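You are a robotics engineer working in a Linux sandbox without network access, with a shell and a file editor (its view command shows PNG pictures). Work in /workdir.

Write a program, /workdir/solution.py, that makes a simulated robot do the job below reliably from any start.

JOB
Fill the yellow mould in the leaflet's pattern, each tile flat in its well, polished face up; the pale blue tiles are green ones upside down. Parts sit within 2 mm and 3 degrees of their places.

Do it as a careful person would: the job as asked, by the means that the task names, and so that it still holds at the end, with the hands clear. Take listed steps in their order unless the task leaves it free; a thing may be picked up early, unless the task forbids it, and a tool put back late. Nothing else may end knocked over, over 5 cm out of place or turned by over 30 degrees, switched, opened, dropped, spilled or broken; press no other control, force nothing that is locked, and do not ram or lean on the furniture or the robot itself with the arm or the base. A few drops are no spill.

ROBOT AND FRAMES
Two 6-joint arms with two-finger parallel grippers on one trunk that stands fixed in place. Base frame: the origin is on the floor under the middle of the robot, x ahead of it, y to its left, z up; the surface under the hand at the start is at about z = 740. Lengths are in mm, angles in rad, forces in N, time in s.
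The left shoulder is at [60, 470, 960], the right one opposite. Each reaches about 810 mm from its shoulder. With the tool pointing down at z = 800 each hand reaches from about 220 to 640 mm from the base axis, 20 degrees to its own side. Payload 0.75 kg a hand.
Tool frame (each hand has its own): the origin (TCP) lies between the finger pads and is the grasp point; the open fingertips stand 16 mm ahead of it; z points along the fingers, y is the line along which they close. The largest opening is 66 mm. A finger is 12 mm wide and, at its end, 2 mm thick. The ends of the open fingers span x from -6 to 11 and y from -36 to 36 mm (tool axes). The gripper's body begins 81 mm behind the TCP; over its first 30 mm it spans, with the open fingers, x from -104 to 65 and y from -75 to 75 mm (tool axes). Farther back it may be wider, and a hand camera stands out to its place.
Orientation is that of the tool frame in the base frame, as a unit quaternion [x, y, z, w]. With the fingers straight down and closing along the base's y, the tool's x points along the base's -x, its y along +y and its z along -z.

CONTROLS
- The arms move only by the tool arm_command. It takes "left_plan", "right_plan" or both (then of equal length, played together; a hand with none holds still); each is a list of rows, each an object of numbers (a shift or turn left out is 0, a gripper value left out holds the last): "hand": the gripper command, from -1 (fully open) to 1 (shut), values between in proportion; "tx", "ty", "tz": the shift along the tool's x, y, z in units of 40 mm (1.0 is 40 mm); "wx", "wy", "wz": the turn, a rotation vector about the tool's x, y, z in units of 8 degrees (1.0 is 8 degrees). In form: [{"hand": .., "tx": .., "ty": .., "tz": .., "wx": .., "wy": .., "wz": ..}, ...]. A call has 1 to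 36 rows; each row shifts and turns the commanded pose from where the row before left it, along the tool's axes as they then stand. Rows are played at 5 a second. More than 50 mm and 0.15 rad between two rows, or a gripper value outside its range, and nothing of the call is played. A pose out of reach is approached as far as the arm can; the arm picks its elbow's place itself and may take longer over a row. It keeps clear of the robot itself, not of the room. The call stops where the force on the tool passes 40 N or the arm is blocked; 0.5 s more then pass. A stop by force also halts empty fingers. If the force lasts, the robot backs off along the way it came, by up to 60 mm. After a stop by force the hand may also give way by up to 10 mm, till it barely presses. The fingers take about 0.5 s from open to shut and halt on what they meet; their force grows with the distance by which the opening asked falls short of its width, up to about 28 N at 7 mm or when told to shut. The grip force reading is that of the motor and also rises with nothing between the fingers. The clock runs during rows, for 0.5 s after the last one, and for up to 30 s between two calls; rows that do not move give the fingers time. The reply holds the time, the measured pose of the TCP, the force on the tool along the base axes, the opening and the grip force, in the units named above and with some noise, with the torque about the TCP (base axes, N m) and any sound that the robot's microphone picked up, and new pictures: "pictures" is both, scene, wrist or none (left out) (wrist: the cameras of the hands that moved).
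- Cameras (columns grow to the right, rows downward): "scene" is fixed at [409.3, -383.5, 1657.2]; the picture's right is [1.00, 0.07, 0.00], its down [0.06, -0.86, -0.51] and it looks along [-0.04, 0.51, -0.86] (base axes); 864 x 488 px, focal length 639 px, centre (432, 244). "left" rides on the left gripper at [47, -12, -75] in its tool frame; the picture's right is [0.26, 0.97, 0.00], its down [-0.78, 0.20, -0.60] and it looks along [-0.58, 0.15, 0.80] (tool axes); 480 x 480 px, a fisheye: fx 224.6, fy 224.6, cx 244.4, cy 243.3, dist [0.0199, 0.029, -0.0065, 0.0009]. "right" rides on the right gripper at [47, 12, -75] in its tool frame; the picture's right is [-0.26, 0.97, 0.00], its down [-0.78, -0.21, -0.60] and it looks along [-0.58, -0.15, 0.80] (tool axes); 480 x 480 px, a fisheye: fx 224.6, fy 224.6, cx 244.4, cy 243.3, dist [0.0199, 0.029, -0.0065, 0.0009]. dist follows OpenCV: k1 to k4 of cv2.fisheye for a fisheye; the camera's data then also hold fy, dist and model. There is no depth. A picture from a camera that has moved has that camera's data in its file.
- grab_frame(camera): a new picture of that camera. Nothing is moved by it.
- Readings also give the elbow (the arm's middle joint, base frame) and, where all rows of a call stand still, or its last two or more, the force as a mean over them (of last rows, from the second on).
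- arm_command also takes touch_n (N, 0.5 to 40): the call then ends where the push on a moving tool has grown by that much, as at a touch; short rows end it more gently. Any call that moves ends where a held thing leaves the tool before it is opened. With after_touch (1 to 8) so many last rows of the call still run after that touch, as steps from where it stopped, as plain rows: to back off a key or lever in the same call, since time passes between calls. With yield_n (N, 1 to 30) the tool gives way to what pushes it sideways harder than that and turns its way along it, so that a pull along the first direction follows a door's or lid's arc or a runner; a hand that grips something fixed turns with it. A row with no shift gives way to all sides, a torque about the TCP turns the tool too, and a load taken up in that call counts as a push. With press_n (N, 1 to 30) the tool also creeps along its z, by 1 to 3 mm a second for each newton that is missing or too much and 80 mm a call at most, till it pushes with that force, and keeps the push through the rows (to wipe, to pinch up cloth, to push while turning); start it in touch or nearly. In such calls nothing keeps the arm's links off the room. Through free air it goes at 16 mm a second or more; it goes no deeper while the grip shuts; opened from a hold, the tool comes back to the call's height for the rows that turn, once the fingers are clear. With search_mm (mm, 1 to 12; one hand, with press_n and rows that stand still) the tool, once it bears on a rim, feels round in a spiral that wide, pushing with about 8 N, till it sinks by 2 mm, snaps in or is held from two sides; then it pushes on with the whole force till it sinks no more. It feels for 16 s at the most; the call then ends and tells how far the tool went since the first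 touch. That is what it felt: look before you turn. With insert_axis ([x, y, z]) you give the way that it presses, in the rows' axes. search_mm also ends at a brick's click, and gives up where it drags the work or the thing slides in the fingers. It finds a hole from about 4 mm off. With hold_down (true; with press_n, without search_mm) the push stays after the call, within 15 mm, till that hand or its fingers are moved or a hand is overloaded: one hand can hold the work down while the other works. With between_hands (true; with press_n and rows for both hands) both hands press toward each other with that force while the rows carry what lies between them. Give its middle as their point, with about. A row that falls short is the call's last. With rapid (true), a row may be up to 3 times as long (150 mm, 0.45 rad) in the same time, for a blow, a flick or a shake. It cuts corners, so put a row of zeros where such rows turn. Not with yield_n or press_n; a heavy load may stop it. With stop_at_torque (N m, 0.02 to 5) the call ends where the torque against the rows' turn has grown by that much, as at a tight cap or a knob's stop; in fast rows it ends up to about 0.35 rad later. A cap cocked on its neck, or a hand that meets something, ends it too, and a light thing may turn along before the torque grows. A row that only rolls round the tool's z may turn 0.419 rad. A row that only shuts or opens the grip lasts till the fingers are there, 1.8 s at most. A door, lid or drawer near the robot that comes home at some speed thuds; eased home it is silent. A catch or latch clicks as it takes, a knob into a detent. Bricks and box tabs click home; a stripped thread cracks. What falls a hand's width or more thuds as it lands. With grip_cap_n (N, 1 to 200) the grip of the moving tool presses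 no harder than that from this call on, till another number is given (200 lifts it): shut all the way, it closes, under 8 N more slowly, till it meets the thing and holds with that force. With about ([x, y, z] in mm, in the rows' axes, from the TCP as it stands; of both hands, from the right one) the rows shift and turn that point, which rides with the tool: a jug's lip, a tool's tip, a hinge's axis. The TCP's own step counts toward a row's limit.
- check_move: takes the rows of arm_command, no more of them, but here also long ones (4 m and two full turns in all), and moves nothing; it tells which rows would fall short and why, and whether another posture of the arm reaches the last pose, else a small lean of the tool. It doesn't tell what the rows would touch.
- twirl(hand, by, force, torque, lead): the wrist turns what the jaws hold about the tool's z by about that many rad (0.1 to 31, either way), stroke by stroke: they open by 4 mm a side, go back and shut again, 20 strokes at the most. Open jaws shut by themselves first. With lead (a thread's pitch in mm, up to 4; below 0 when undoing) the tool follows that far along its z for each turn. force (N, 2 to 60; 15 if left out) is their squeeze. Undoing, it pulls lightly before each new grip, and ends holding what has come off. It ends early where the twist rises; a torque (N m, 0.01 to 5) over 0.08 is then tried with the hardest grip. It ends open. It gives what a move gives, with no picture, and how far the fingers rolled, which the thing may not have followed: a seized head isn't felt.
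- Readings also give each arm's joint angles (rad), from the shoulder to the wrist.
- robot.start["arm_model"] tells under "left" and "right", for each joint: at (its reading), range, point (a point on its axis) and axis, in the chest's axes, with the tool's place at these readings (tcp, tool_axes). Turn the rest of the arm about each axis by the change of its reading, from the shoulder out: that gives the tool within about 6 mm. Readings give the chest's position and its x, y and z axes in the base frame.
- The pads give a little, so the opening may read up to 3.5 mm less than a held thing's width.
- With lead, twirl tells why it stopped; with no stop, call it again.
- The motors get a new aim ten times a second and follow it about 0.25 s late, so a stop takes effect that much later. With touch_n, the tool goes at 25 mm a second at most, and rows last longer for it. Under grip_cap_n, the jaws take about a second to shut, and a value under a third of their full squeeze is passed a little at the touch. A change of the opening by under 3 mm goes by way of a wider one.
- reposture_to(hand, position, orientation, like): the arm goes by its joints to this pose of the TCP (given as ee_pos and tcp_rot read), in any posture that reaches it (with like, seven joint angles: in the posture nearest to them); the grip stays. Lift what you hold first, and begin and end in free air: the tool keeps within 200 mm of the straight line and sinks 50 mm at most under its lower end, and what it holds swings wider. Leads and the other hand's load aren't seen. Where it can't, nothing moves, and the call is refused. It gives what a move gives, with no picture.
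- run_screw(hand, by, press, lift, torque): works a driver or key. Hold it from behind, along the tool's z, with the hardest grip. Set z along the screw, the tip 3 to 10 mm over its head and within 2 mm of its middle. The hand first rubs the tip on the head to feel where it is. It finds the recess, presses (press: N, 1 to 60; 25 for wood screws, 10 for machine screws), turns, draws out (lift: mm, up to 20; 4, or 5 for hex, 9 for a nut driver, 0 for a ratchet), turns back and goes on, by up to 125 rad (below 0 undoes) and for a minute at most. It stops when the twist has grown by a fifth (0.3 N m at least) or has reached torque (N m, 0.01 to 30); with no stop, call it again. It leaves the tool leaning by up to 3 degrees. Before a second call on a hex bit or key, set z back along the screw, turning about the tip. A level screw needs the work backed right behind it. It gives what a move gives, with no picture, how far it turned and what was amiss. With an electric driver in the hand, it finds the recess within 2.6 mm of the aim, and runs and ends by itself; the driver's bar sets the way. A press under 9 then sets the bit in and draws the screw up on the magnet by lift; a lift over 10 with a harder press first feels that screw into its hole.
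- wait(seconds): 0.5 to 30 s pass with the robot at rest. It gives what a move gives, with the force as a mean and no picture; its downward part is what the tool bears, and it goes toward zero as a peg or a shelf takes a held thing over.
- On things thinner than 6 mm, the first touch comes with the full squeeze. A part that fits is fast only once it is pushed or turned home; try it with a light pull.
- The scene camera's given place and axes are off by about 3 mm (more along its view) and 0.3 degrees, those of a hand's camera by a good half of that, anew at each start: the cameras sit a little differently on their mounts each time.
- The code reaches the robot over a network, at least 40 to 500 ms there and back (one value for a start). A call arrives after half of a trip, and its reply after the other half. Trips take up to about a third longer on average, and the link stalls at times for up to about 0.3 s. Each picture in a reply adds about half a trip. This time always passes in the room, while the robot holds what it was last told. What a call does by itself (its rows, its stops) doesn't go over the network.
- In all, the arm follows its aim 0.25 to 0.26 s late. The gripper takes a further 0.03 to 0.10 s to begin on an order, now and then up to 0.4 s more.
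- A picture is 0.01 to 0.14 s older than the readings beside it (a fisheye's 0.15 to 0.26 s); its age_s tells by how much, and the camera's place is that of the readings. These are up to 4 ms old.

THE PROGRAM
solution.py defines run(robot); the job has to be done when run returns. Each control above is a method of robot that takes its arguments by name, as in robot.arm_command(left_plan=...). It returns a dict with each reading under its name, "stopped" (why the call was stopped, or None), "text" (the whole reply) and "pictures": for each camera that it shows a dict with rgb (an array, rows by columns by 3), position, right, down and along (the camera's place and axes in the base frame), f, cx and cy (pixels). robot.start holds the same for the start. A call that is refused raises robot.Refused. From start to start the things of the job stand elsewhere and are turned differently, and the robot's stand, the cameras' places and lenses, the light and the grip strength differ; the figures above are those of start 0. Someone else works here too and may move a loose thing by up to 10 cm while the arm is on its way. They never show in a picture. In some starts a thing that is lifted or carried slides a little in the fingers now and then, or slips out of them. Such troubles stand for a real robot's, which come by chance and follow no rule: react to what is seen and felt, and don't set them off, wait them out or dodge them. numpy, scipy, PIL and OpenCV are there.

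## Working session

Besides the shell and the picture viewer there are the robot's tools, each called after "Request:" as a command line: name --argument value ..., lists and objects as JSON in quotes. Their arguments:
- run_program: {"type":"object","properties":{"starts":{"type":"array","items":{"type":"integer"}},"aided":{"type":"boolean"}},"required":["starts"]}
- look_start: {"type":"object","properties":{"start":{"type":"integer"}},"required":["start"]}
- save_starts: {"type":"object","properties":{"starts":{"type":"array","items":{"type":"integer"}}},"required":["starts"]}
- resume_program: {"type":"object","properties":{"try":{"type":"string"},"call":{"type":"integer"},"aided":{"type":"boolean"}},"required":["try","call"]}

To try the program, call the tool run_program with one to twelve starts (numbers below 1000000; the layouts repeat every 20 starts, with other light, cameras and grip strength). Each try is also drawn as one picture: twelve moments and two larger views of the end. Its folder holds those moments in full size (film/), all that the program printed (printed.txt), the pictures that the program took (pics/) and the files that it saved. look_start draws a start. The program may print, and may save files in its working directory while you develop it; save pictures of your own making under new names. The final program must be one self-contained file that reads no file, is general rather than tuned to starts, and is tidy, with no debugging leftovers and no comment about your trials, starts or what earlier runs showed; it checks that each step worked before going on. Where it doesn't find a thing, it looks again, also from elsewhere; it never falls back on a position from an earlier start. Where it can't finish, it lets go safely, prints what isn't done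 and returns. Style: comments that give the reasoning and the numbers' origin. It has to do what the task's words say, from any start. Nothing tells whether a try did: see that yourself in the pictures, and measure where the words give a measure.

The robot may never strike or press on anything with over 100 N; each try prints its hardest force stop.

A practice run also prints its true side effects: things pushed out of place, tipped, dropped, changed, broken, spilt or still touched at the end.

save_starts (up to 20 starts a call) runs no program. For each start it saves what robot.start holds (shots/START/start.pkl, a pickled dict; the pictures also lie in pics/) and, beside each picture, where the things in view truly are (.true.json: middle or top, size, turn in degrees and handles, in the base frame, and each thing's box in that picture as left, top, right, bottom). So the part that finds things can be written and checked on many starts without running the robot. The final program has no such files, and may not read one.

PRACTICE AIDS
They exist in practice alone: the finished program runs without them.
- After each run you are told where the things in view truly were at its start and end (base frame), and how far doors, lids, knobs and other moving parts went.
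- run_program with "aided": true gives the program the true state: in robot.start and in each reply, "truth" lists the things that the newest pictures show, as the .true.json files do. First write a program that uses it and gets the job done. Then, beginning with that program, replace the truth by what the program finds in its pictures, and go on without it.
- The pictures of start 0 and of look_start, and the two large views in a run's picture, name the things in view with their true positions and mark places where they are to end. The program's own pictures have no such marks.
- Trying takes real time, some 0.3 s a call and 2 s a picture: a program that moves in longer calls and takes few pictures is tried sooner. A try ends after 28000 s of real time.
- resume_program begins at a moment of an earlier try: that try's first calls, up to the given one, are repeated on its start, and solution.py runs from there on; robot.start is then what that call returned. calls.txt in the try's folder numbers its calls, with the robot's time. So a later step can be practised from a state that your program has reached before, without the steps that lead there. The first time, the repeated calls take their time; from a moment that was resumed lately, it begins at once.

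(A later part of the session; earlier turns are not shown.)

View /workdir/v/a.png

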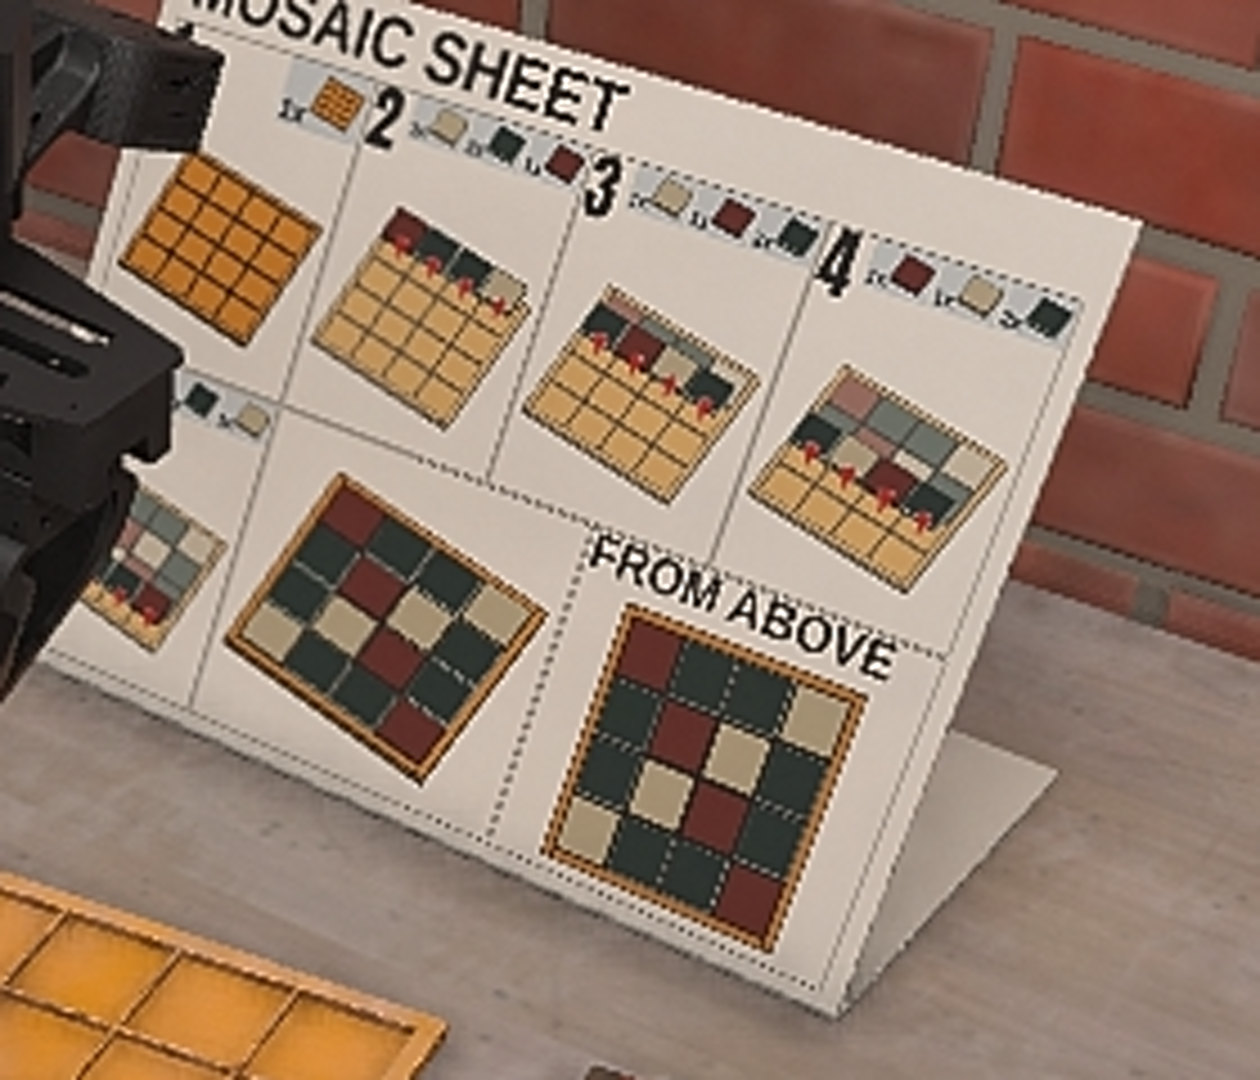

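View /workdir/v/b.png

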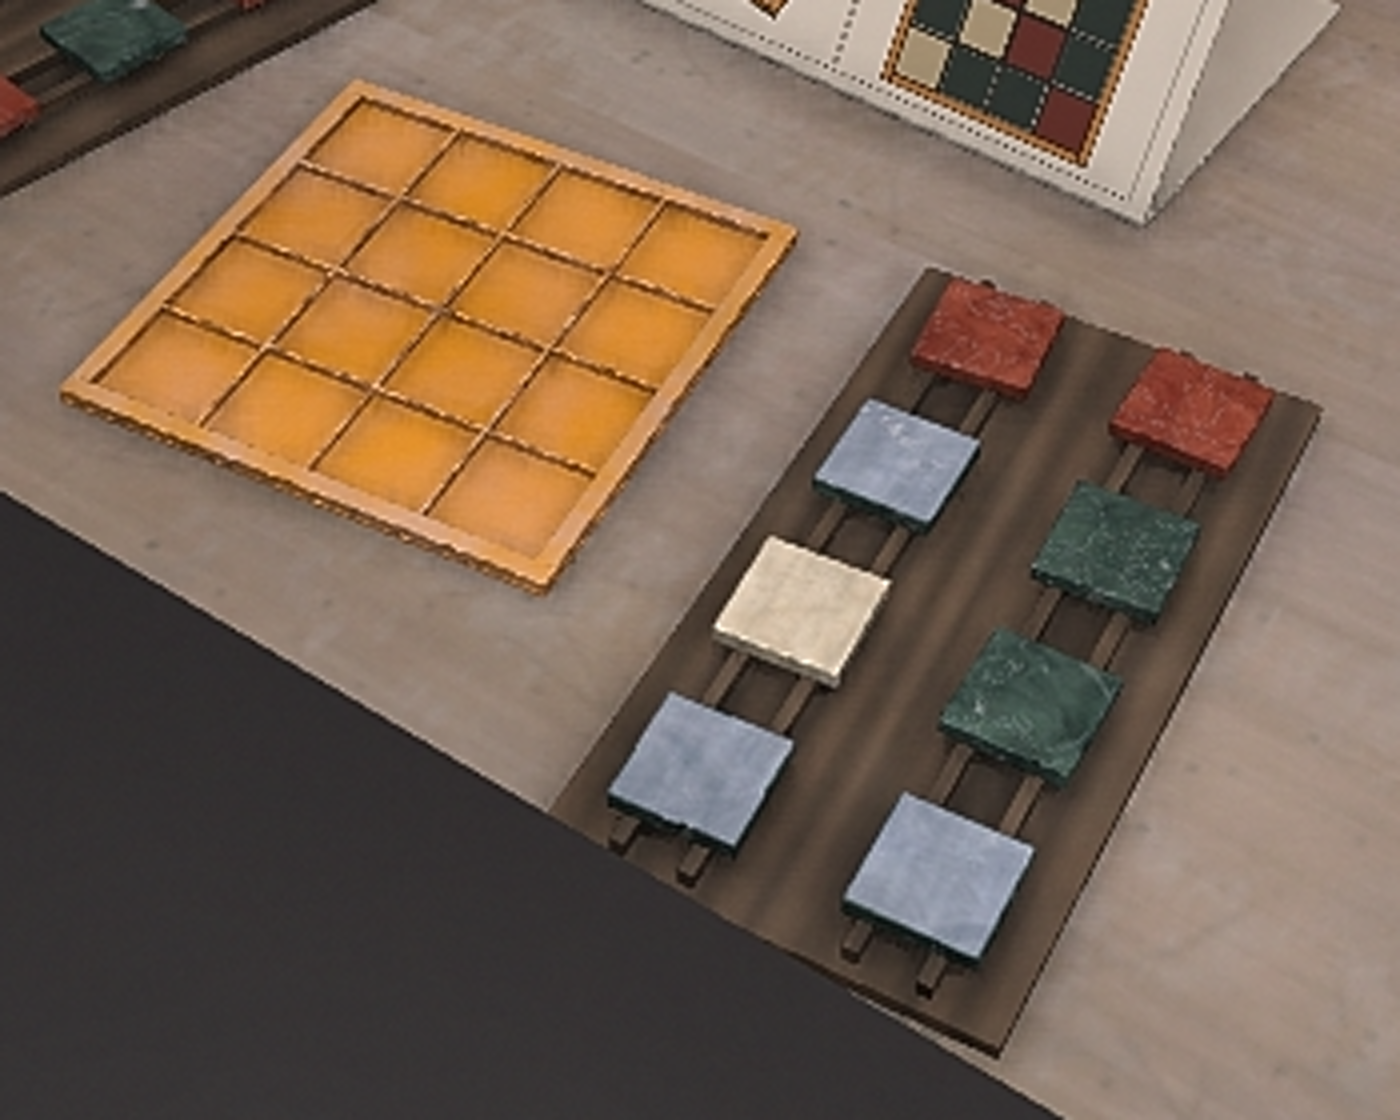

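View /workdir/v/c.png

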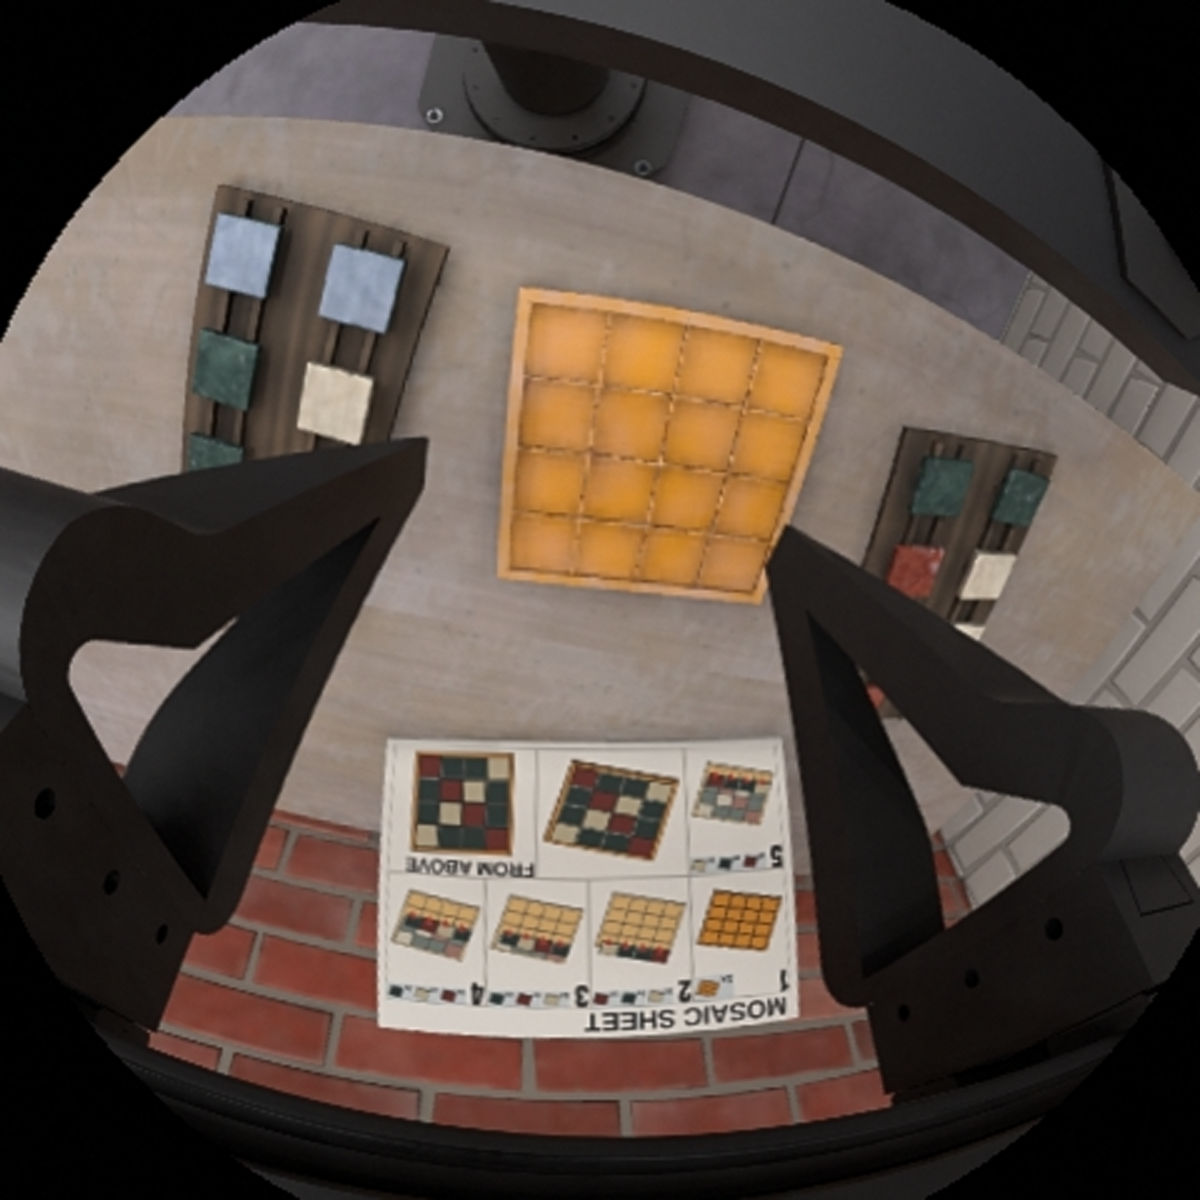

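```bash
cd /workdir; cat > truth.py <<'E'
import json, numpy as np
def load(i):
    T={}
    for c in ('scene','left','right'):
        for t in json.load(open(f'/workdir/shots/{i}/pics/000_{c}.true.json'))['things']:
            T[tuple(t['centre'])]=t
    T=list(T.values())
    return [t for t in T if 'mould' in t['name']][0],[t for t in T if 'tile' in t['name']]
E
python3 -c "
from truth import *
S={'L':np.array([60,470,960.]),'R':np.array([60,-470,960.])}
def mintilt(p,yaw,s,R=590):
    for th in range(0,70):
        for k in range(4):
            a=np.radians(yaw+90*k); d=np.array([np.cos(a)*np.sin(np.radians(th)),np.sin(a)*np.sin(np.radians(th)),-np.cos(np.radians(th))])
            if np.linalg.norm(p-214*d-s)<R: return th
    return 99
for i in range(20):
    m,ts=load(i); a=np.radians(m['yaw']); u=np.array([np.cos(a),np.sin(a),0]); v=np.array([-u[1],u[0],0])
    o=[]
    for r in range(4):
        for c in range(4):
            p=np.array(m['centre'])+51*(r-1.5)*u+51*(c-1.5)*v+[0,0,4]
            o.append((mintilt(p,m['yaw'],S['L']),mintilt(p,m['yaw'],S['R'])))
    print(i,m['centre'][:2],m['yaw'],'best',sorted(min(x) for x in o),'Lmax',max(x[0] for x in o),'nR<40',sum(x[1]<40 for x in o))
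    print('     tiles R:',[(mintilt(np.array(t['centre']),t['yaw'],S['L']),mintilt(np.array(t['centre']),t['yaw'],S['R'])) for t in ts if t['centre'][1]<100],'L',[mintilt(np.array(t['centre']),t['yaw'],S['L']) for t in ts if t['centre'][1]>100])
"
```

```text
0 [412.0, 215.0] 7.0 best [0, 0, 0, 0, 0, 0, 0, 0, 0, 0, 0, 0, 0, 0, 0, 0] Lmax 0 nR<40 1
     tiles R: [(27, 10), (99, 34), (10, 0), (5, 0), (31, 0), (0, 0), (99, 0)] L [0, 0, 0, 0, 0, 0, 0, 0]
1 [488.0, 98.0] 98.0 best [0, 0, 0, 0, 0, 0, 0, 0, 0, 0, 5, 5, 8, 19, 20, 36] Lmax 36 nR<40 6
     tiles R: [(99, 0), (99, 15), (48, 0), (33, 0), (99, 0), (19, 0), (99, 0)] L [0, 0, 0, 0, 0, 0, 0, 0]
2 [361.0, 55.0] -7.0 best [0, 0, 0, 0, 0, 0, 0, 0, 0, 0, 0, 0, 0, 0, 0, 0] Lmax 12 nR<40 15
     tiles R: [(48, 0), (99, 0), (99, 0), (36, 0), (99, 0), (32, 0), (99, 0), (99, 0)] L [0, 0, 0, 0, 0, 0, 0]
3 [547.0, 121.0] 44.0 best [0, 0, 0, 0, 0, 0, 0, 1, 7, 9, 11, 15, 22, 23, 26, 30] Lmax 30 nR<40 4
     tiles R: [(99, 0), (99, 19), (99, 0), (57, 0), (99, 0), (38, 0), (99, 0)] L [6, 0, 0, 0, 0, 0, 0, 4]
4 [428.0, 104.0] 86.0 best [0, 0, 0, 0, 0, 0, 0, 0, 0, 0, 0, 0, 0, 0, 2, 14] Lmax 14 nR<40 9
     tiles R: [(30, 0), (49, 0), (36, 0), (17, 0), (47, 0), (10, 0), (99, 0)] L [0, 0, 0, 0, 0, 0, 0, 0]
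5 [522.0, -9.0] 93.0 best [0, 0, 0, 0, 1, 3, 10, 12, 15, 15, 25, 27, 30, 32, 42, 57] Lmax 99 nR<40 10
     tiles R: [(99, 0), (99, 0), (99, 0), (99, 0), (99, 0), (45, 0), (99, 0)] L [10, 0, 0, 0, 0, 0, 0, 0]
6 [540.0, 97.0] -104.0 best [0, 0, 0, 0, 0, 0, 2, 5, 10, 10, 16, 19, 24, 25, 31, 42] Lmax 42 nR<40 4
     tiles R: [(99, 5), (99, 26), (99, 0), (61, 0), (99, 0), (41, 0), (99, 0)] L [3, 0, 0, 0, 0, 0, 0, 2]
7 [418.0, 126.0] 178.0 best [0, 0, 0, 0, 0, 0, 0, 0, 0, 0, 0, 0, 0, 0, 0, 6] Lmax 6 nR<40 9
     tiles R: [(99, 0), (99, 10), (45, 0), (43, 0), (99, 0), (17, 0), (99, 0)] L [0, 0, 0, 0, 0, 0, 0, 0]
8 [400.0, 114.0] 164.0 best [0, 0, 0, 0, 0, 0, 0, 0, 0, 0, 0, 0, 0, 0, 0, 3] Lmax 3 nR<40 11
     tiles R: [(59, 0), (99, 6), (32, 0), (23, 0), (61, 0), (7, 0), (99, 0)] L [0, 0, 0, 0, 0, 0, 0, 0]
9 [400.0, 109.0] -173.0 best [0, 0, 0, 0, 0, 0, 0, 0, 0, 0, 0, 0, 0, 0, 0, 5] Lmax 5 nR<40 10
     tiles R: [(26, 0), (43, 0), (33, 0), (14, 0), (43, 0), (8, 0), (61, 0)] L [0, 0, 0, 0, 0, 0, 0, 0]
10 [456.0, 95.0] -52.0 best [0, 0, 0, 0, 0, 0, 0, 0, 0, 0, 0, 0, 2, 8, 10, 13] Lmax 13 nR<40 10
     tiles R: [(99, 3), (99, 24), (99, 0), (99, 0), (99, 0), (43, 0), (99, 0)] L [9, 0, 0, 0, 0, 0, 0, 4]
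11 [334.0, 215.0] -8.0 best [0, 0, 0, 0, 0, 0, 0, 0, 0, 0, 0, 0, 0, 0, 0, 0] Lmax 0 nR<40 6
     tiles R: [(15, 13), (46, 38), (3, 0), (0, 0), (19, 0), (0, 0), (42, 0)] L [0, 0, 0, 0, 0, 0, 0, 0]
12 [427.0, 233.0] 3.0 best [0, 0, 0, 0, 0, 0, 0, 0, 0, 0, 0, 0, 0, 0, 0, 0] Lmax 0 nR<40 1
     tiles R: [(21, 3), (47, 23), (18, 0), (5, 0), (30, 0), (0, 0), (51, 0)] L [0, 0, 0, 0, 0, 0, 0, 0]
13 [486.0, 207.0] 25.0 best [0, 0, 0, 0, 0, 0, 0, 0, 0, 0, 0, 0, 0, 0, 0, 6] Lmax 6 nR<40 1
     tiles R: [(26, 16), (57, 37), (19, 0), (7, 0), (33, 0), (0, 0), (59, 0)] L [0, 0, 0, 0, 0, 0, 0, 0]
14 [400.0, 224.0] 178.0 best [0, 0, 0, 0, 0, 0, 0, 0, 0, 0, 0, 0, 0, 0, 0, 0] Lmax 0 nR<40 2
     tiles R: [(17, 0), (50, 15), (5, 0), (0, 0), (20, 0), (0, 0), (45, 0)] L [0, 0, 0, 0, 0, 0, 0, 0]
15 [407.0, 19.0] -86.0 best [0, 0, 0, 0, 0, 0, 0, 0, 0, 0, 0, 0, 2, 3, 4, 16] Lmax 31 nR<40 15
     tiles R: [(55, 0), (99, 0), (99, 0), (39, 0), (99, 0), (33, 0), (99, 0)] L [0, 0, 0, 0, 0, 0, 0, 0]
16 [422.0, 198.0] -98.0 best [0, 0, 0, 0, 0, 0, 0, 0, 0, 0, 0, 0, 0, 0, 0, 0] Lmax 0 nR<40 4
     tiles R: [(45, 4), (99, 23), (22, 0), (20, 0), (99, 0), (0, 0), (99, 0)] L [0, 0, 0, 0, 0, 0, 0, 0]
17 [403.0, 102.0] -87.0 best [0, 0, 0, 0, 0, 0, 0, 0, 0, 0, 0, 0, 0, 0, 0, 8] Lmax 8 nR<40 10
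     tiles R: [(99, 0), (99, 0), (99, 0), (99, 0), (99, 0), (42, 0), (99, 0)] L [0, 0, 0, 0, 0, 0, 0, 0]
18 [346.0, 148.0] -104.0 best [0, 0, 0, 0, 0, 0, 0, 0, 0, 0, 0, 0, 0, 0, 0, 0] Lmax 0 nR<40 11
     tiles R: [(19, 0), (34, 0), (26, 0), (8, 0), (34, 0), (2, 0), (47, 0)] L [0, 0, 0, 0, 0, 0, 0, 0]
19 [431.0, 146.0] -84.0 best [0, 0, 0, 0, 0, 0, 0, 0, 0, 0, 0, 0, 0, 0, 0, 4] Lmax 4 nR<40 6
     tiles R: [(19, 0), (39, 13), (18, 0), (4, 0), (29, 0), (0, 0), (47, 0)] L [0, 0, 0, 0, 0, 0, 0, 0]
```

```bash
cd /workdir; cat > base.py <<'E'
import numpy as np, pickle, time
from scipy.spatial.transform import Rotation as Rot
np.set_printoptions(precision=2, suppress=True, linewidth=160)
def pose(R,p):
    T=np.eye(4); T[:3,:3]=R; T[:3,3]=p; return T
def inv(T): return pose(T[:3,:3].T,-T[:3,:3].T@T[:3,3])
def rv(v): return Rot.from_rotvec(v).as_matrix()
def lg(R): return Rot.from_matrix(R).as_rotvec()
DOWN=np.diag([-1.,1,-1])
def down(p,yaw=0,tilt=0): return pose(rv([0,0,np.radians(yaw)])@DOWN@rv([0,np.radians(tilt),0]),p)
class Rig:
    def __init__(s,robot):
        s.robot=robot; s.r=robot.start; s.log=[]
        s.cmd={h:s.read(h) for h in ('left','right')}
    def read(s,h): return pose(Rot.from_quat(s.r[h+'_tcp_rot']).as_matrix(),s.r[h+'_ee_pos'])
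    def rows(s,A,B,n=None,hand=None,step=45):
        w=lg(A[:3,:3].T@B[:3,:3]); d=B[:3,3]-A[:3,3]
        n=n or max(1,int(np.ceil(max(np.linalg.norm(d)/step,np.linalg.norm(w)/0.14))))
        out=[]
        for i in range(n):
            t=(A[:3,:3]@rv(w*i/n)).T@d/n/40; a=np.degrees(w/n)/8
            r=dict(tx=t[0],ty=t[1],tz=t[2],wx=a[0],wy=a[1],wz=a[2]); r={k:float(v) for k,v in r.items()}
            if hand is not None: r['hand']=hand
            out.append(r)
        return out
    def go(s,h,T,tag='',still=0,n=None,hand=None,step=45,**kw):
        rows=s.rows(s.cmd[h],T,n,hand,step)+[{'tx':0.}]*still
        s.r=s.robot.arm_command(**{h+'_plan':rows},**kw); s.cmd[h]=T.copy()
        s.note(h,tag); return s.r
    def note(s,h,tag):
        M=s.read(h); T=s.cmd[h]
        print(f"{tag:10s} t={s.r['t']:.1f} cmd",T[:3,3],'err',M[:3,3]-T[:3,3],'rot',np.degrees(lg(M[:3,:3]@T[:3,:3].T)),'F',np.array(s.r[h+'_ft_force']),'w',s.r[h+'_gripper_width'],s.r[h+'_grasp_force'],s.r['stopped'] or '')
        s.log.append((tag,h,T.copy(),s.r))
    def save(s): pickle.dump(s.log,open('log.pkl','wb'))
E
cat > e1.py <<'E'
def run(robot):
    g=Rig(robot); h='left'
    print(robot.start.keys())
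    for i in range(3): g.go(h,g.cmd[h],'zero')
    print(g.r['text'])
    g.go(h,down([400,215,900],7),'hi',still=2,pictures='wrist')
    g.go(h,down([400,215,830],7),'mid',still=2,pictures='wrist')
    g.go(h,down([400,215,790],7),'low',still=2,pictures='both')
    print(g.r['text']); print(g.r.keys()); print(g.r['truth'])
    p=np.array([400,215,790.])
    for ax in range(3):
        for d in [1]*5+[-1]*10+[1]*5:
            p[ax]+=d; g.go(h,down(p,7),f'step{ax}')
        g.go(h,down(p,7),'pic',still=2,pictures='wrist')
    for o in (-0.5,0,0.5,1):
        g.go(h,down(p,7),'grip',hand=o,still=4,pictures='wrist')
    g.go(h,down([400,215,830],7),'mid',still=2,hand=-1)
    g.go(h,down([400,215,830],97),'y97',still=2,pictures='wrist')
    g.go(h,down([400,215,830],-83),'y-83',still=2,pictures='wrist')
    g.go(h,down([400,215,830],7,-25),'t-25',still=2,pictures='both')
    g.go(h,down([400,215,830],7,25),'t25',still=2,pictures='both')
    g.go(h,down([433,454,860],16),'rack',still=2,pictures='wrist')
    g.go(h,down([433,454,805],16),'rack',still=2,pictures='both')
    g.save()
E
cat base.py e1.py > solution.py
```

```text
(no output)
```

Request:
run_program --starts '[0]' --aided true

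```text
start 0: the program ran to its end; ended at 83 s after 80 calls; force stops 0; side effects: none; picture: runs/003_start0/film.png
truly, at the start (base frame, mm): sample mould middle [412.0, 215.0, 744.0], turned 7.0 degrees; red mosaic tile middle [588.0, 491.0, 760.0], turned -76.0 degrees; green mosaic tile middle [355.0, 435.0, 760.0], turned -75.0 degrees; green mosaic tile middle [493.0, -27.0, 760.0], turned -99.0 degrees; cream mosaic tile middle [491.0, 558.0, 760.0], turned -79.0 degrees; green mosaic tile middle [335.0, 522.0, 760.0], turned -82.0 degrees; red mosaic tile middle [572.0, -41.0, 760.0], turned -94.0 degrees; cream mosaic tile middle [413.0, 539.0, 760.0], turned -76.0 degrees; green mosaic tile middle [510.0, 472.0, 760.0], turned -75.0 degrees; green mosaic tile middle [322.0, -93.0, 760.0], turned -97.0 degrees; cream mosaic tile middle [414.0, -16.0, 760.0], turned -96.0 degrees; red mosaic tile middle [433.0, 454.0, 760.0], turned -74.0 degrees; green mosaic tile middle [401.0, -103.0, 760.0], turned -100.0 degrees; cream mosaic tile middle [569.0, 576.0, 760.0], turned -78.0 degrees; green mosaic tile middle [334.0, -6.0, 760.0], turned -96.0 degrees; green mosaic tile middle [481.0, -114.0, 760.0], turned -97.0 degrees
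truly, at the end (base frame, mm): sample mould middle [412.0, 215.0, 744.0], turned 7.0 degrees; red mosaic tile middle [588.0, 491.0, 760.0], turned -76.0 degrees; green mosaic tile middle [355.0, 435.0, 760.0], turned -75.0 degrees; green mosaic tile middle [493.0, -27.0, 760.0], turned -99.0 degrees; cream mosaic tile middle [491.0, 558.0, 760.0], turned -79.0 degrees; green mosaic tile middle [335.0, 522.0, 760.0], turned -82.0 degrees; red mosaic tile middle [572.0, -41.0, 760.0], turned -94.0 degrees; cream mosaic tile middle [413.0, 539.0, 760.0], turned -76.0 degrees; green mosaic tile middle [510.0, 472.0, 760.0], turned -75.0 degrees; green mosaic tile middle [322.0, -93.0, 760.0], turned -97.0 degrees; cream mosaic tile middle [414.0, -16.0, 760.0], turned -96.0 degrees; red mosaic tile middle [433.0, 454.0, 760.0], turned -74.0 degrees; green mosaic tile middle [401.0, -103.0, 760.0], turned -100.0 degrees; cream mosaic tile middle [569.0, 576.0, 760.0], turned -78.0 degrees; green mosaic tile middle [334.0, -6.0, 760.0], turned -96.0 degrees; green mosaic tile middle [481.0, -114.0, 760.0], turned -97.0 degrees
5. 789.] err [-0.1 -2.8  1.6] rot [-0.35  0.09  0.22] F [-0.1 -1.3  0.5] w 66.0 0.2 
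step2      t=48.9 cmd [400. 215. 788.] err [ 0.1 -3.1  2.6] rot [-0.46 -0.03  0.22] F [-0.6 -0.3  1.6] w 66.0 0.1 
step2      t=49.6 cmd [400. 215. 787.] err [ 0.5 -3.   3.6] rot [-0.34 -0.14  0.22] F [-2.7  1.9  1.9] w 66.0 0.1 
step2      t=50.4 cmd [400. 215. 786.] err [ 1.  -3.4  4.5] rot [-0.56 -0.26  0.22] F [-1.4  0.6  3.7] w 66.0 0.0 
step2      t=51.1 cmd [400. 215. 785.] err [ 1.1 -3.8  3.9] rot [-0.56 -0.26  0.22] F [-1.3  0.3  3.2] w 66.0 0.0 
step2      t=51.9 cmd [400. 215. 786.] err [ 1.  -3.8  2.8] rot [-0.56 -0.26  0.22] F [-1.4  0.3  2. ] w 66.0 0.1 
step2      t=52.7 cmd [400. 215. 787.] err [ 0.8 -3.5  1.7] rot [-0.45 -0.14  0.22] F [-0.9  0.1  1.4] w 66.0 0.0 
step2      t=53.4 cmd [400. 215. 788.] err [ 0.  -2.8  0.8] rot [-0.46 -0.03  0.22] F [-2.3  0.5  0.3] w 66.0 0.2 
step2      t=54.2 cmd [400. 215. 789.] err [-0.3 -2.5 -0.2] rot [-0.35  0.09  0.22] F [-0.3 -0.6  0.4] w 66.0 0.1 
step2      t=55.0 cmd [400. 215. 790.] err [-0.5 -2.4 -1.2] rot [-0.24  0.21  0.22] F [ 1.5 -1.6 -1.1] w 66.0 0.1 
pic        t=56.1 cmd [400. 215. 790.] err [-0.5 -2.3 -1.2] rot [-0.24  0.21  0.22] F [ 0.8 -0.7 -1.4] w 66.0 0.1 
grip       t=57.9 cmd [400. 215. 790.] err [-0.6 -2.6 -1.3] rot [-0.24  0.21  0.22] F [ 1.4 -1.9 -0.9] w 49.9 0.0 
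grip       t=59.7 cmd [400. 215. 790.] err [-0.7 -2.7 -1.3] rot [-0.36  0.21 -0.23] F [ 1.2 -0.7 -1.1] w 32.8 0.1 
grip       t=61.3 cmd [400. 215. 790.] err [-0.7 -2.7 -1.3] rot [-0.36  0.21 -0.23] F [ 0.9 -2.1 -0.7] w 16.9 0.1 
grip       t=63.1 cmd [400. 215. 790.] err [-0.8 -2.7 -1.3] rot [-0.36  0.21 -0.23] F [ 0.5 -1.  -0.6] w 0.0 22.0 
mid        t=64.3 cmd [400. 215. 830.] err [-4.4  0.4 -7.9] rot [ 0.48  1.52 -0.23] F [-1.1 -0.1 -6.8] w 65.7 0.2 
y97        t=67.6 cmd [400. 215. 830.] err [-1.5 -0.8 -4.2] rot [ 0.12  0.66 -0.43] F [ 2.7 -1.8 -3.5] w 65.7 0.1 
y-83       t=73.2 cmd [400. 215. 830.] err [-1.3 -0.7 -3.6] rot [0.13 0.49 0.29] F [ 2.4 -0.7 -2.1] w 65.7 0.1 
t-25       t=76.6 cmd [400. 215. 830.] err [ 1.3  0.4 -0.1] rot [-0.07  0.24  0.15] F [ 2.7 -0.1  0.8] w 65.7 0.1 
t25        t=79.1 cmd [400. 215. 830.] err [-2.3 -2.8  1.7] rot [-0.18 -0.03 -0.39] F [-11.4   5.6   0.8] w 65.7 0.1 
rack       t=81.3 cmd [433. 454. 860.] err [-1.2 -4.6 -5. ] rot [-1.03  0.78 -0.26] F [10.3 -1.4 -2.5] w 65.7 0.1 
rack       t=82.7 cmd [433. 454. 805.] err [ 1.  -4.5  2.7] rot [-0.97 -0.48 -0.26] F [ 2.3 -0.7  4.5] w 65.7 0.0
```

```bash
cd /workdir; ls runs/003_start0 runs/003_start0/pics | head -70; cut -c1-400 runs/003_start0/printed.txt | head -105; head -5 runs/003_start0/calls.txt
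```

```text
runs/003_start0:
calls.txt
film
film.png
log.pkl
pics
printed.txt
solution.py

runs/003_start0/pics:
000_left.json
000_left.png
000_right.json
000_right.png
000_scene.json
000_scene.png
004_left.json
004_left.png
005_left.json
005_left.png
007_left.json
007_left.png
007_scene.json
007_scene.png
030_left.json
030_left.png
054_left.json
054_left.png
078_left.json
078_left.png
080_left.json
080_left.png
081_left.json
081_left.png
082_left.json
082_left.png
084_left.json
084_left.png
086_left.json
086_left.png
088_left.json
088_left.png
090_left.json
090_left.png
090_scene.json
090_scene.png
091_left.json
091_left.png
091_scene.json
091_scene.png
092_left.json
092_left.png
093_left.json
093_left.png
093_scene.json
093_scene.png
dict_keys(['stopped', 'text', 't', 'left_ee_pos', 'left_tcp_rot', 'left_ft_force', 'left_moment', 'left_gripper_width', 'left_grasp_force', 'left_joint angles', 'left_elbow', 'right_ee_pos', 'right_tcp_rot', 'right_ft_force', 'right_moment', 'right_gripper_width', 'right_grasp_force', 'right_joint angles', 'right_elbow', 'chest position', 'chest axes', 'truth', 'pictures', 'arm_model'])
zero       t=0.8 cmd [ 327.2  134.4 1047.4] err [0.3 0.3 0. ] rot [ 0.11 -0.11 -0.  ] F [ 0.1  0.7 -0.6] w 66.0 0.0 
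zero       t=1.6 cmd [ 327.2  134.4 1047.4] err [0.3 0.3 0. ] rot [ 0.11 -0.11 -0.  ] F [0.  1.7 0.9] w 66.0 0.1 
zero       t=2.3 cmd [ 327.2  134.4 1047.4] err [0.3 0.3 0. ] rot [ 0.11 -0.11 -0.  ] F [0.1 1.1 0.3] w 66.0 0.1 
t: 2.3
left_ee_pos: [327.5, 134.7, 1047.4]
left_tcp_rot: [0.001, 1.0, 0.009, -0.006]
left_ft_force: [0.1, 1.1, 0.3]
left_mean force: [0.14, 0.44, 0.23]
left_moment: [-0.01, 0.1, -0.06]
left_gripper_width: 66.0
left_grasp_force: 0.1
left_joint angles: [0.897, 0.255, 0.0, 1.276, 0.0, 1.632, 0.894]
left_elbow: [144.8, 366.0, 1234.9]
right_ee_pos: [323.8, -140.6, 1042.7]
right_tcp_rot: [-0.003, 1.0, -0.009, -0.007]
right_ft_force: [-1.7, -0.9, -1.0]
right_mean force: [-0.65, -1.14, -0.76]
right_moment: [0.02, 0.06, 0.0]
right_gripper_width: 65.8
right_grasp_force: 0.1
right_joint angles: [0.895, 0.23, 0.0, 1.328, 0.0, 1.606, 0.888]
right_elbow: [139.5, -371.1, 1237.9]
left joints allow a turn about the tool's z of: [3.84, -2.094]
chest position: [0.1, 0.1, 960.1]
chest axes: [[1.0, 0.0, 0.0], [0.0, 1.0, 0.0], [0.0, 0.0, 1.0]]
hi         t=4.3 cmd [400. 215. 900.] err [ 0.8 -2.5  4.1] rot [-0.77 -0.62 -0.23] F [ 0.6 -1.5  5.1] w 66.0 0.0 
mid        t=5.7 cmd [400. 215. 830.] err [ 2.3 -3.6  3.9] rot [-0.77 -0.62 -0.46] F [ 1.5 -2.   4.3] w 66.0 0.1 
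low        t=6.9 cmd [400. 215. 790.] err [ 3.1 -4.5  3.6] rot [-0.65 -0.61 -0.35] F [ 0.6 -1.   4.1] w 66.0 0.0 
t: 6.9
left_ee_pos: [403.1, 210.5, 793.6]
left_tcp_rot: [-0.058, 0.998, -0.006, 0.005]
left_ft_force: [0.6, -1.0, 4.1]
left_mean force: [0.96, -1.08, 3.02]
left_moment: [0.13, 0.1, -0.02]
left_gripper_width: 66.0
left_grasp_force: 0.0
left_joint angles: [0.646, 0.522, 0.0, 1.765, 0.005, 0.841, 0.756]
left_elbow: [221.8, 348.4, 1188.9]
right_ee_pos: [323.9, -140.6, 1042.8]
right_tcp_rot: [-0.003, 1.0, -0.009, -0.007]
right_ft_force: [-0.9, -2.0, -0.9]
right_mean force: [-1.04, -0.94, -0.49]
right_moment: [0.01, 0.03, 0.03]
right_gripper_width: 65.8
right_grasp_force: 0.1
right_joint angles: [0.895, 0.23, 0.0, 1.326, 0.0, 1.606, 0.888]
right_elbow: [139.5, -371.1, 1237.9]
left joints allow a turn about the tool's z of: [3.84, -2.269]
chest position: [0.1, 0.1, 960.1]
chest axes: [[1.0, 0.0, 0.0], [0.0, 1.0, 0.0], [0.0, 0.0, 1.0]]
dict_keys(['stopped', 'text', 't', 'left_ee_pos', 'left_tcp_rot', 'left_ft_force', 'left_mean force', 'left_moment', 'left_gripper_width', 'left_grasp_force', 'left_joint angles', 'left_elbow', 'right_ee_pos', 'right_tcp_rot', 'right_ft_force', 'right_mean force', 'right_moment', 'right_gripper_width', 'right_grasp_force', 'right_joint angles', 'right_elbow', "left joints allow a turn about the to
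[{'name': 'sample mould', 'centre': [412.0, 215.0, 744.0], 'size': [220.0, 220.0, 8.0], 'yaw': 7.0, 'tilt': 0, 'foot_top_z': [740.0, 748.0]}, {'name': 'red mosaic tile', 'centre': [588.0, 491.0, 760.0], 'size': [48.0, 48.0, 8.0], 'yaw': -76.0, 'tilt': 0, 'foot_top_z': [756.0, 764.0]}, {'name': 'green mosaic tile', 'centre': [355.0, 435.0, 760.0], 'size': [48.0, 48.0, 8.0], 'yaw': -75.0, 'tilt': 0,
step0      t=7.8 cmd [401. 215. 790.] err [ 2.  -4.4  3.4] rot [-0.66 -0.5  -0.35] F [-2.5  0.6  3.5] w 66.0 0.0 
step0      t=8.5 cmd [402. 215. 790.] err [ 1.  -4.3  3.3] rot [-0.66 -0.5  -0.35] F [-2.7  0.7  2.1] w 66.0 0.1 
step0      t=9.2 cmd [403. 215. 790.] err [-0.4 -4.3  2.6] rot [-0.55 -0.38 -0.35] F [-3.5  1.1  3.1] w 66.0 0.1 
step0      t=10.0 cmd [404. 215. 790.] err [-2.  -3.1  1.5] rot [-0.34 -0.02 -0.35] F [-6.8  5.2  2.7] w 66.0 0.1 
step0      t=10.8 cmd [405. 215. 790.] err [-3.3 -2.7  1.6] rot [-0.24  0.1  -0.35] F [-9.2  6.7  2.8] w 66.0 0.1 
step0      t=11.5 cmd [404. 215. 790.] err [-2.1 -2.9  1.4] rot [-0.24  0.1  -0.35] F [-4.1  3.8  3.1] w 66.0 0.2 
step0      t=12.3 cmd [403. 215. 790.] err [-0.9 -3.   1.4] rot [-0.34 -0.02 -0.35] F [-0.3 -0.2  1. ] w 66.0 0.0 
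step0      t=13.2 cmd [402. 215. 790.] err [ 0.3 -3.1  1.3] rot [-0.34 -0.02 -0.35] F [ 2.7 -2.1  0.5] w 66.0 0.0 
step0      t=14.0 cmd [401. 215. 790.] err [ 1.2 -3.   1. ] rot [-0.46 -0.03 -0.35] F [ 4.7 -3.5  0.4] w 66.0 0.0 
step0      t=14.7 cmd [400. 215. 790.] err [ 1.8 -2.9  0.9] rot [-0.34 -0.02 -0.23] F [ 5.3 -3.5 -0.6] w 66.0 0.0 
step0      t=15.5 cmd [399. 215. 790.] err [ 1.1 -1.6 -0.7] rot [-0.24  0.21 -0.  ] F [ 6.8 -3.7 -0.7] w 66.0 0.2 
step0      t=16.2 cmd [398. 215. 790.] err [ 2.  -1.6 -0.7] rot [-0.24  0.21 -0.  ] F [ 6.2 -4.8 -1.8] w 66.0 0.1 
step0      t=17.0 cmd [397. 215. 790.] err [ 2.1 -1.1 -1.5] rot [-0.13  0.22  0.11] F [ 7.5 -4.8 -2.5] w 66.0 0.0 
step0      t=17.8 cmd [396. 215. 790.] err [ 1.4  0.2 -2.7] rot [-0.02  0.34  0.11] F [ 7.9 -4.5 -3. ] w 66.0 0.1 
step0      t=18.5 cmd [395. 215. 790.] err [ 1.4  0.8 -3.4] rot [0.09 0.46 0.22] F [ 9.  -4.9 -4.3] w 66.0 0.0 
step0      t=19.3 cmd [396. 215. 790.] err [ 0.3  0.8 -3.4] rot [0.09 0.46 0.22] F [ 7.4 -4.9 -4.8] w 66.0 0.1 
step0      t=20.0 cmd [397. 215. 790.] err [-0.9  0.9 -3.3] rot [-0.03  0.46  0.22] F [ 1.7 -1.7 -3.3] w 66.0 0.1 
step0      t=20.8 cmd [398. 215. 790.] err [-2.1  1.  -3.2] rot [0.08 0.58 0.22] F [ 0.4  0.1 -3. ] w 66.0 0.0 
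step0      t=21.5 cmd [399. 215. 790.] err [-3.4  1.3 -3.5] rot [0.19 0.59 0.22] F [-4.6  2.6 -3.1] w 66.0 0.1 
step0      t=22.3 cmd [400. 215. 790.] err [-4.2  1.1 -3.3] rot [0.08 0.58 0.22] F [-5.2  2.7 -1.6] w 66.0 0.0 
pic        t=23.4 cmd [400. 215. 790.] err [-3.9  0.9 -3.1] rot [0.09 0.46 0.22] F [-4.9  3.8 -0.5] w 66.0 0.0 
step1      t=24.2 cmd [400. 216. 790.] err [-3.7 -0.3 -2.8] rot [0.09 0.46 0.22] F [-5.5  2.2 -1.5] w 66.0 0.2 
step1      t=25.0 cmd [400. 217. 790.] err [-3.6 -1.4 -2.7] rot [0.09 0.46 0.11] F [-3.4  1.2 -1.5] w 66.0 0.0 
step1      t=25.8 cmd [400. 218. 790.] err [-3.4 -2.4 -2.6] rot [ 0.09  0.46 -0.  ] F [ 1.2 -2.  -1.2] w 66.0 0.1 
step1      t=26.5 cmd [400. 219. 790.] err [-3.3 -3.4 -2.5] rot [ 0.09  0.46 -0.12] F [-2.3  0.2 -1.5] w 66.0 0.1 
step1      t=27.3 cmd [400. 220. 790.] err [-2.5 -3.8 -2.5] rot [ 0.09  0.46 -0.12] F [-0.3 -3.1 -1.3] w 66.0 0.2 
step1      t=28.0 cmd [400. 219. 790.] err [-2.4 -2.8 -2.4] rot [ 0.09  0.46 -0.12] F [ 0.6 -0.6 -1.9] w 66.0 0.1 
step1      t=28.8 cmd [400. 218. 790.] err [-2.3 -1.8 -2.4] rot [ 0.09  0.46 -0.12] F [-2.2  0.9 -1.3] w 66.0 0.1 
step1      t=29.5 cmd [400. 217. 790.] err [-2.2 -0.8 -2.3] rot [ 0.09  0.46 -0.12] F [-0.3  1.7 -1.1] w 66.0 0.1 
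step1      t=30.3 cmd [400. 216. 790.] err [-2.1  0.1 -2.2] rot [ 0.09  0.46 -0.12] F [-1.4  0.8 -0.7] w 66.0 0.1 
step1      t=31.0 cmd [400. 215. 790.] err [-2.   1.  -2.1] rot [-0.03  0.46 -0.12] F [-3.5  3.7 -0.3] w 66.0 0.1 
step1      t=31.8 cmd [400. 214. 790.] err [-1.8  1.9 -2. ] rot [-0.03  0.46 -0.  ] F [-3.   4.5 -0.1] w 66.0 0.1 
step1      t=32.5 cmd [400. 213. 790.] err [-1.6  2.7 -1.7] rot [-0.02  0.34  0.22] F [-5.2  5.2 -0.6] w 66.0 0.0 
step1      t=33.3 cmd [400. 212. 790.] err [-1.3  2.3 -1. ] rot [-0.02  0.34  0.22] F [-6.1  5.8  0.4] w 66.0 0.0 
step1      t=34.1 cmd [400. 211. 790.] err [-1.5  2.8 -0.9] rot [-0.02  0.34  0.22] F [-5.7  4.5  0.4] w 66.0 0.1 
step1      t=34.8 cmd [400. 210. 790.] err [-0.4  2.3  0.4] rot [-0.13  0.22  0.22] F [-7.2  6.5  1.5] w 66.0 0.0 
step1      t=35.6 cmd [400. 211. 790.] err [-0.3  1.2  0.5] rot [-0.24  0.21  0.22] F [-6.7  6.1  1.6] w 66.0 0.0 
step1      t=36.3 cmd [400. 212. 790.] err [-0.3  0.   0.5] rot [-0.24  0.21  0.22] F [-4.3  3.7  0.2] w 66.0 0.0 
step1      t=37.1 cmd [400. 213. 790.] err [-0.2 -1.   0.6] rot [-0.24  0.21  0.22] F [-1.9  1.4  1.2] w 66.0 0.2 
step1      t=37.9 cmd [400. 214. 790.] err [-0.2 -2.1  0.6] rot [-0.24  0.21  0.22] F [ 0.9 -0.7  1.1] w 66.0 0.1 
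step1      t=38.6 cmd [400. 215. 790.] err [ 0.1 -3.4  0.6] rot [-0.35  0.09  0.22] F [ 5.3 -4.3 -0.2] w 66.0 0.0 
pic        t=39.8 cmd [400. 215. 790.] err [ 0.  -3.3  0.5] rot [-0.35  0.09  0.22] F [ 3.9 -3.9 -0.8] w 66.0 0.1 
step2      t=40.5 cmd [400. 215. 791.] err [ 0.  -3.2 -0.5] rot [-0.35  0.09  0.22] F [ 3.5 -3.8 -1.2] w 66.0 0.1 
step2      t=41.3 cmd [400. 215. 792.] err [-0.3 -2.9 -1.5] rot [-0.24  0.21  0.22] F [ 4.4 -2.6 -2.2] w 66.0 0.1 
step2      t=42.1 cmd [400. 215. 793.] err [-1.  -2.2 -2.4] rot [-0.02  0.34  0.22] F [ 1.3 -1.3 -2.2] w 66.0 0.1 
step2      t=42.8 cmd [400. 215. 794.] err [-1.1 -2.1 -3.3] rot [-0.03  0.46  0.22] F [ 4.4 -4.3 -3.8] w 66.0 0.0 
step2      t=43.6 cmd [400. 215. 795.] err [-1.1 -2.  -4.3] rot [-0.03  0.46  0.22] F [ 3.8 -3.3 -3.8] w 66.0 0.0 
step2      t=44.3 cmd [400. 215. 794.] err [-1.1 -2.  -3.2] rot [-0.03  0.46  0.22] F [ 4.  -3.3 -3.4] w 66.0 0.1 
step2      t=45.1 cmd [400. 215. 793.] err [-1.2 -2.  -2.2] rot [-0.03  0.46  0.22] F [ 3.7 -3.8 -2.2] w 66.0 0.0 
step2      t=45.9 cmd [400. 215. 792.] err [-0.9 -2.2 -1.2] rot [-0.14  0.34  0.22] F [ 4.3 -4.5 -2.3] w 66.0 0.0 
step2      t=46.6 cmd [400. 215. 791.] err [-0.6 -2.3 -0.2] rot [-0.13  0.22  0.22] F [ 2.1 -2.2 -1.2] w 66.0 0.1 
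step2      t=47.4 cmd [400. 215. 790.] err [-0.3 -2.8  0.7] rot [-0.35  0.09  0.22] F [ 3.3 -2.7 -0.5] w 66.0 0.0 
1 0.8 s arm_command
2 1.6 s arm_command
3 2.3 s arm_command
4 4.3 s arm_command
5 5.7 s arm_command
```

View /workdir/runs/003_start0/film.png

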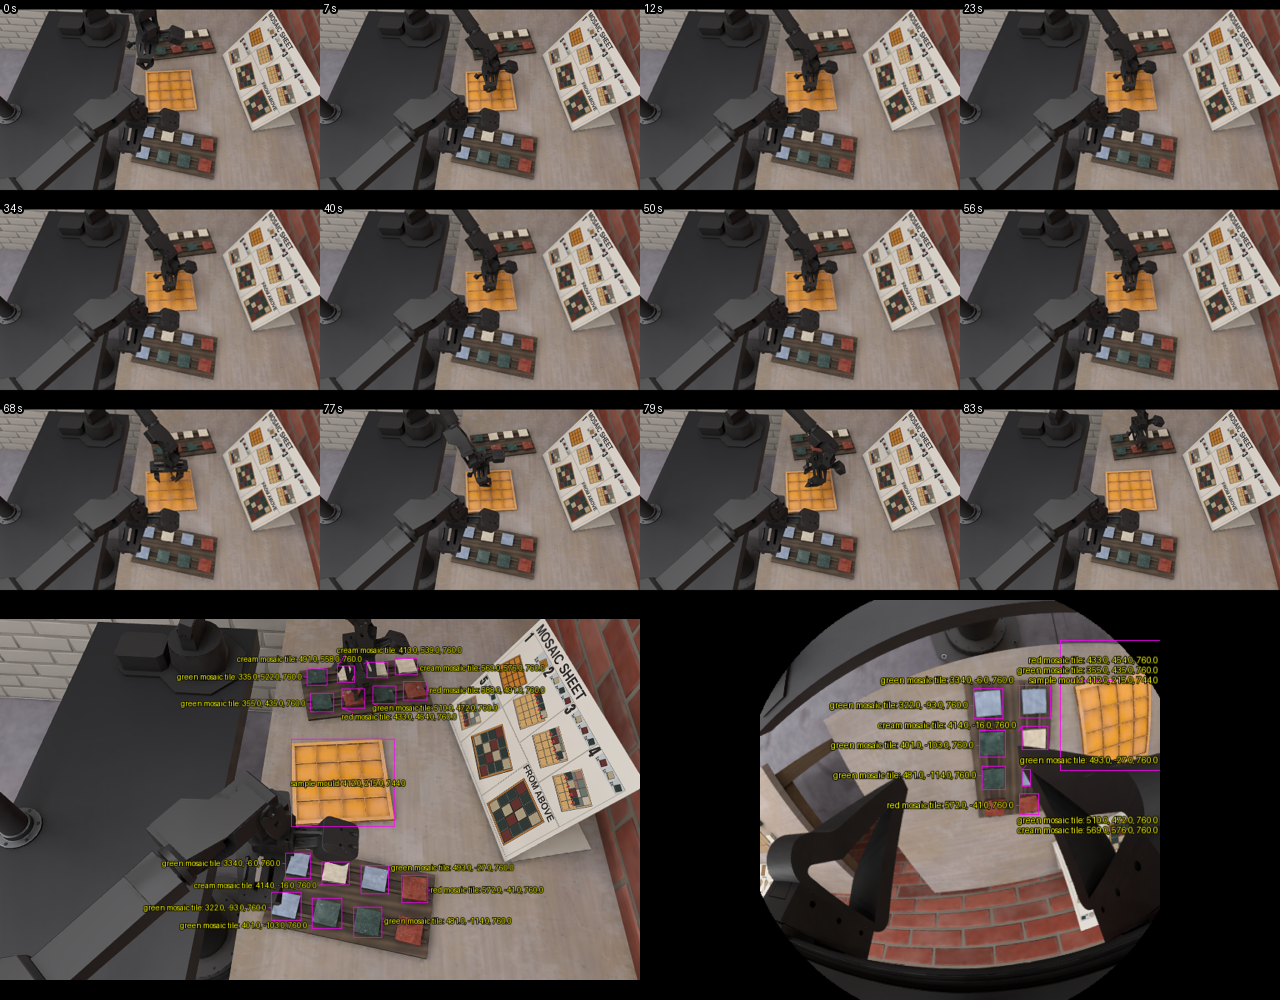

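```bash
cd /workdir; cat > mont.py <<'E'
import cv2, numpy as np, sys
def mont(files,out,cols=3,s=1.0,crop=None):
    ims=[]
    for f in files:
        im=cv2.imread(f) if isinstance(f,str) else f
        if crop: im=im[crop[1]:crop[3],crop[0]:crop[2]]
        im=cv2.resize(im,None,fx=s,fy=s,interpolation=cv2.INTER_CUBIC if s>1 else cv2.INTER_AREA)
        if isinstance(f,str): cv2.putText(im,f.split('/')[-1][:-4],(4,16),0,0.5,(0,255,255),1)
        ims.append(im)
    H=max(i.shape[0] for i in ims); W=max(i.shape[1] for i in ims)
    ims=[cv2.copyMakeBorder(i,0,H-i.shape[0],0,W-i.shape[1],0) for i in ims]
    while len(ims)%cols: ims.append(np.zeros_like(ims[0]))
    cv2.imwrite(out,np.vstack([np.hstack(ims[j:j+cols]) for j in range(0,len(ims),cols)]))
if __name__=='__main__':
    mont(sys.argv[4:],sys.argv[1],int(sys.argv[2]),float(sys.argv[3]))
E
P=runs/003_start0/pics; python3 mont.py v/a.png 3 1 $P/{004,005,007,084,086,090,091,092,093}_left.png; python3 mont.py v/b.png 1 2.6 $P/007_left.png
```

```text
(no output)
```

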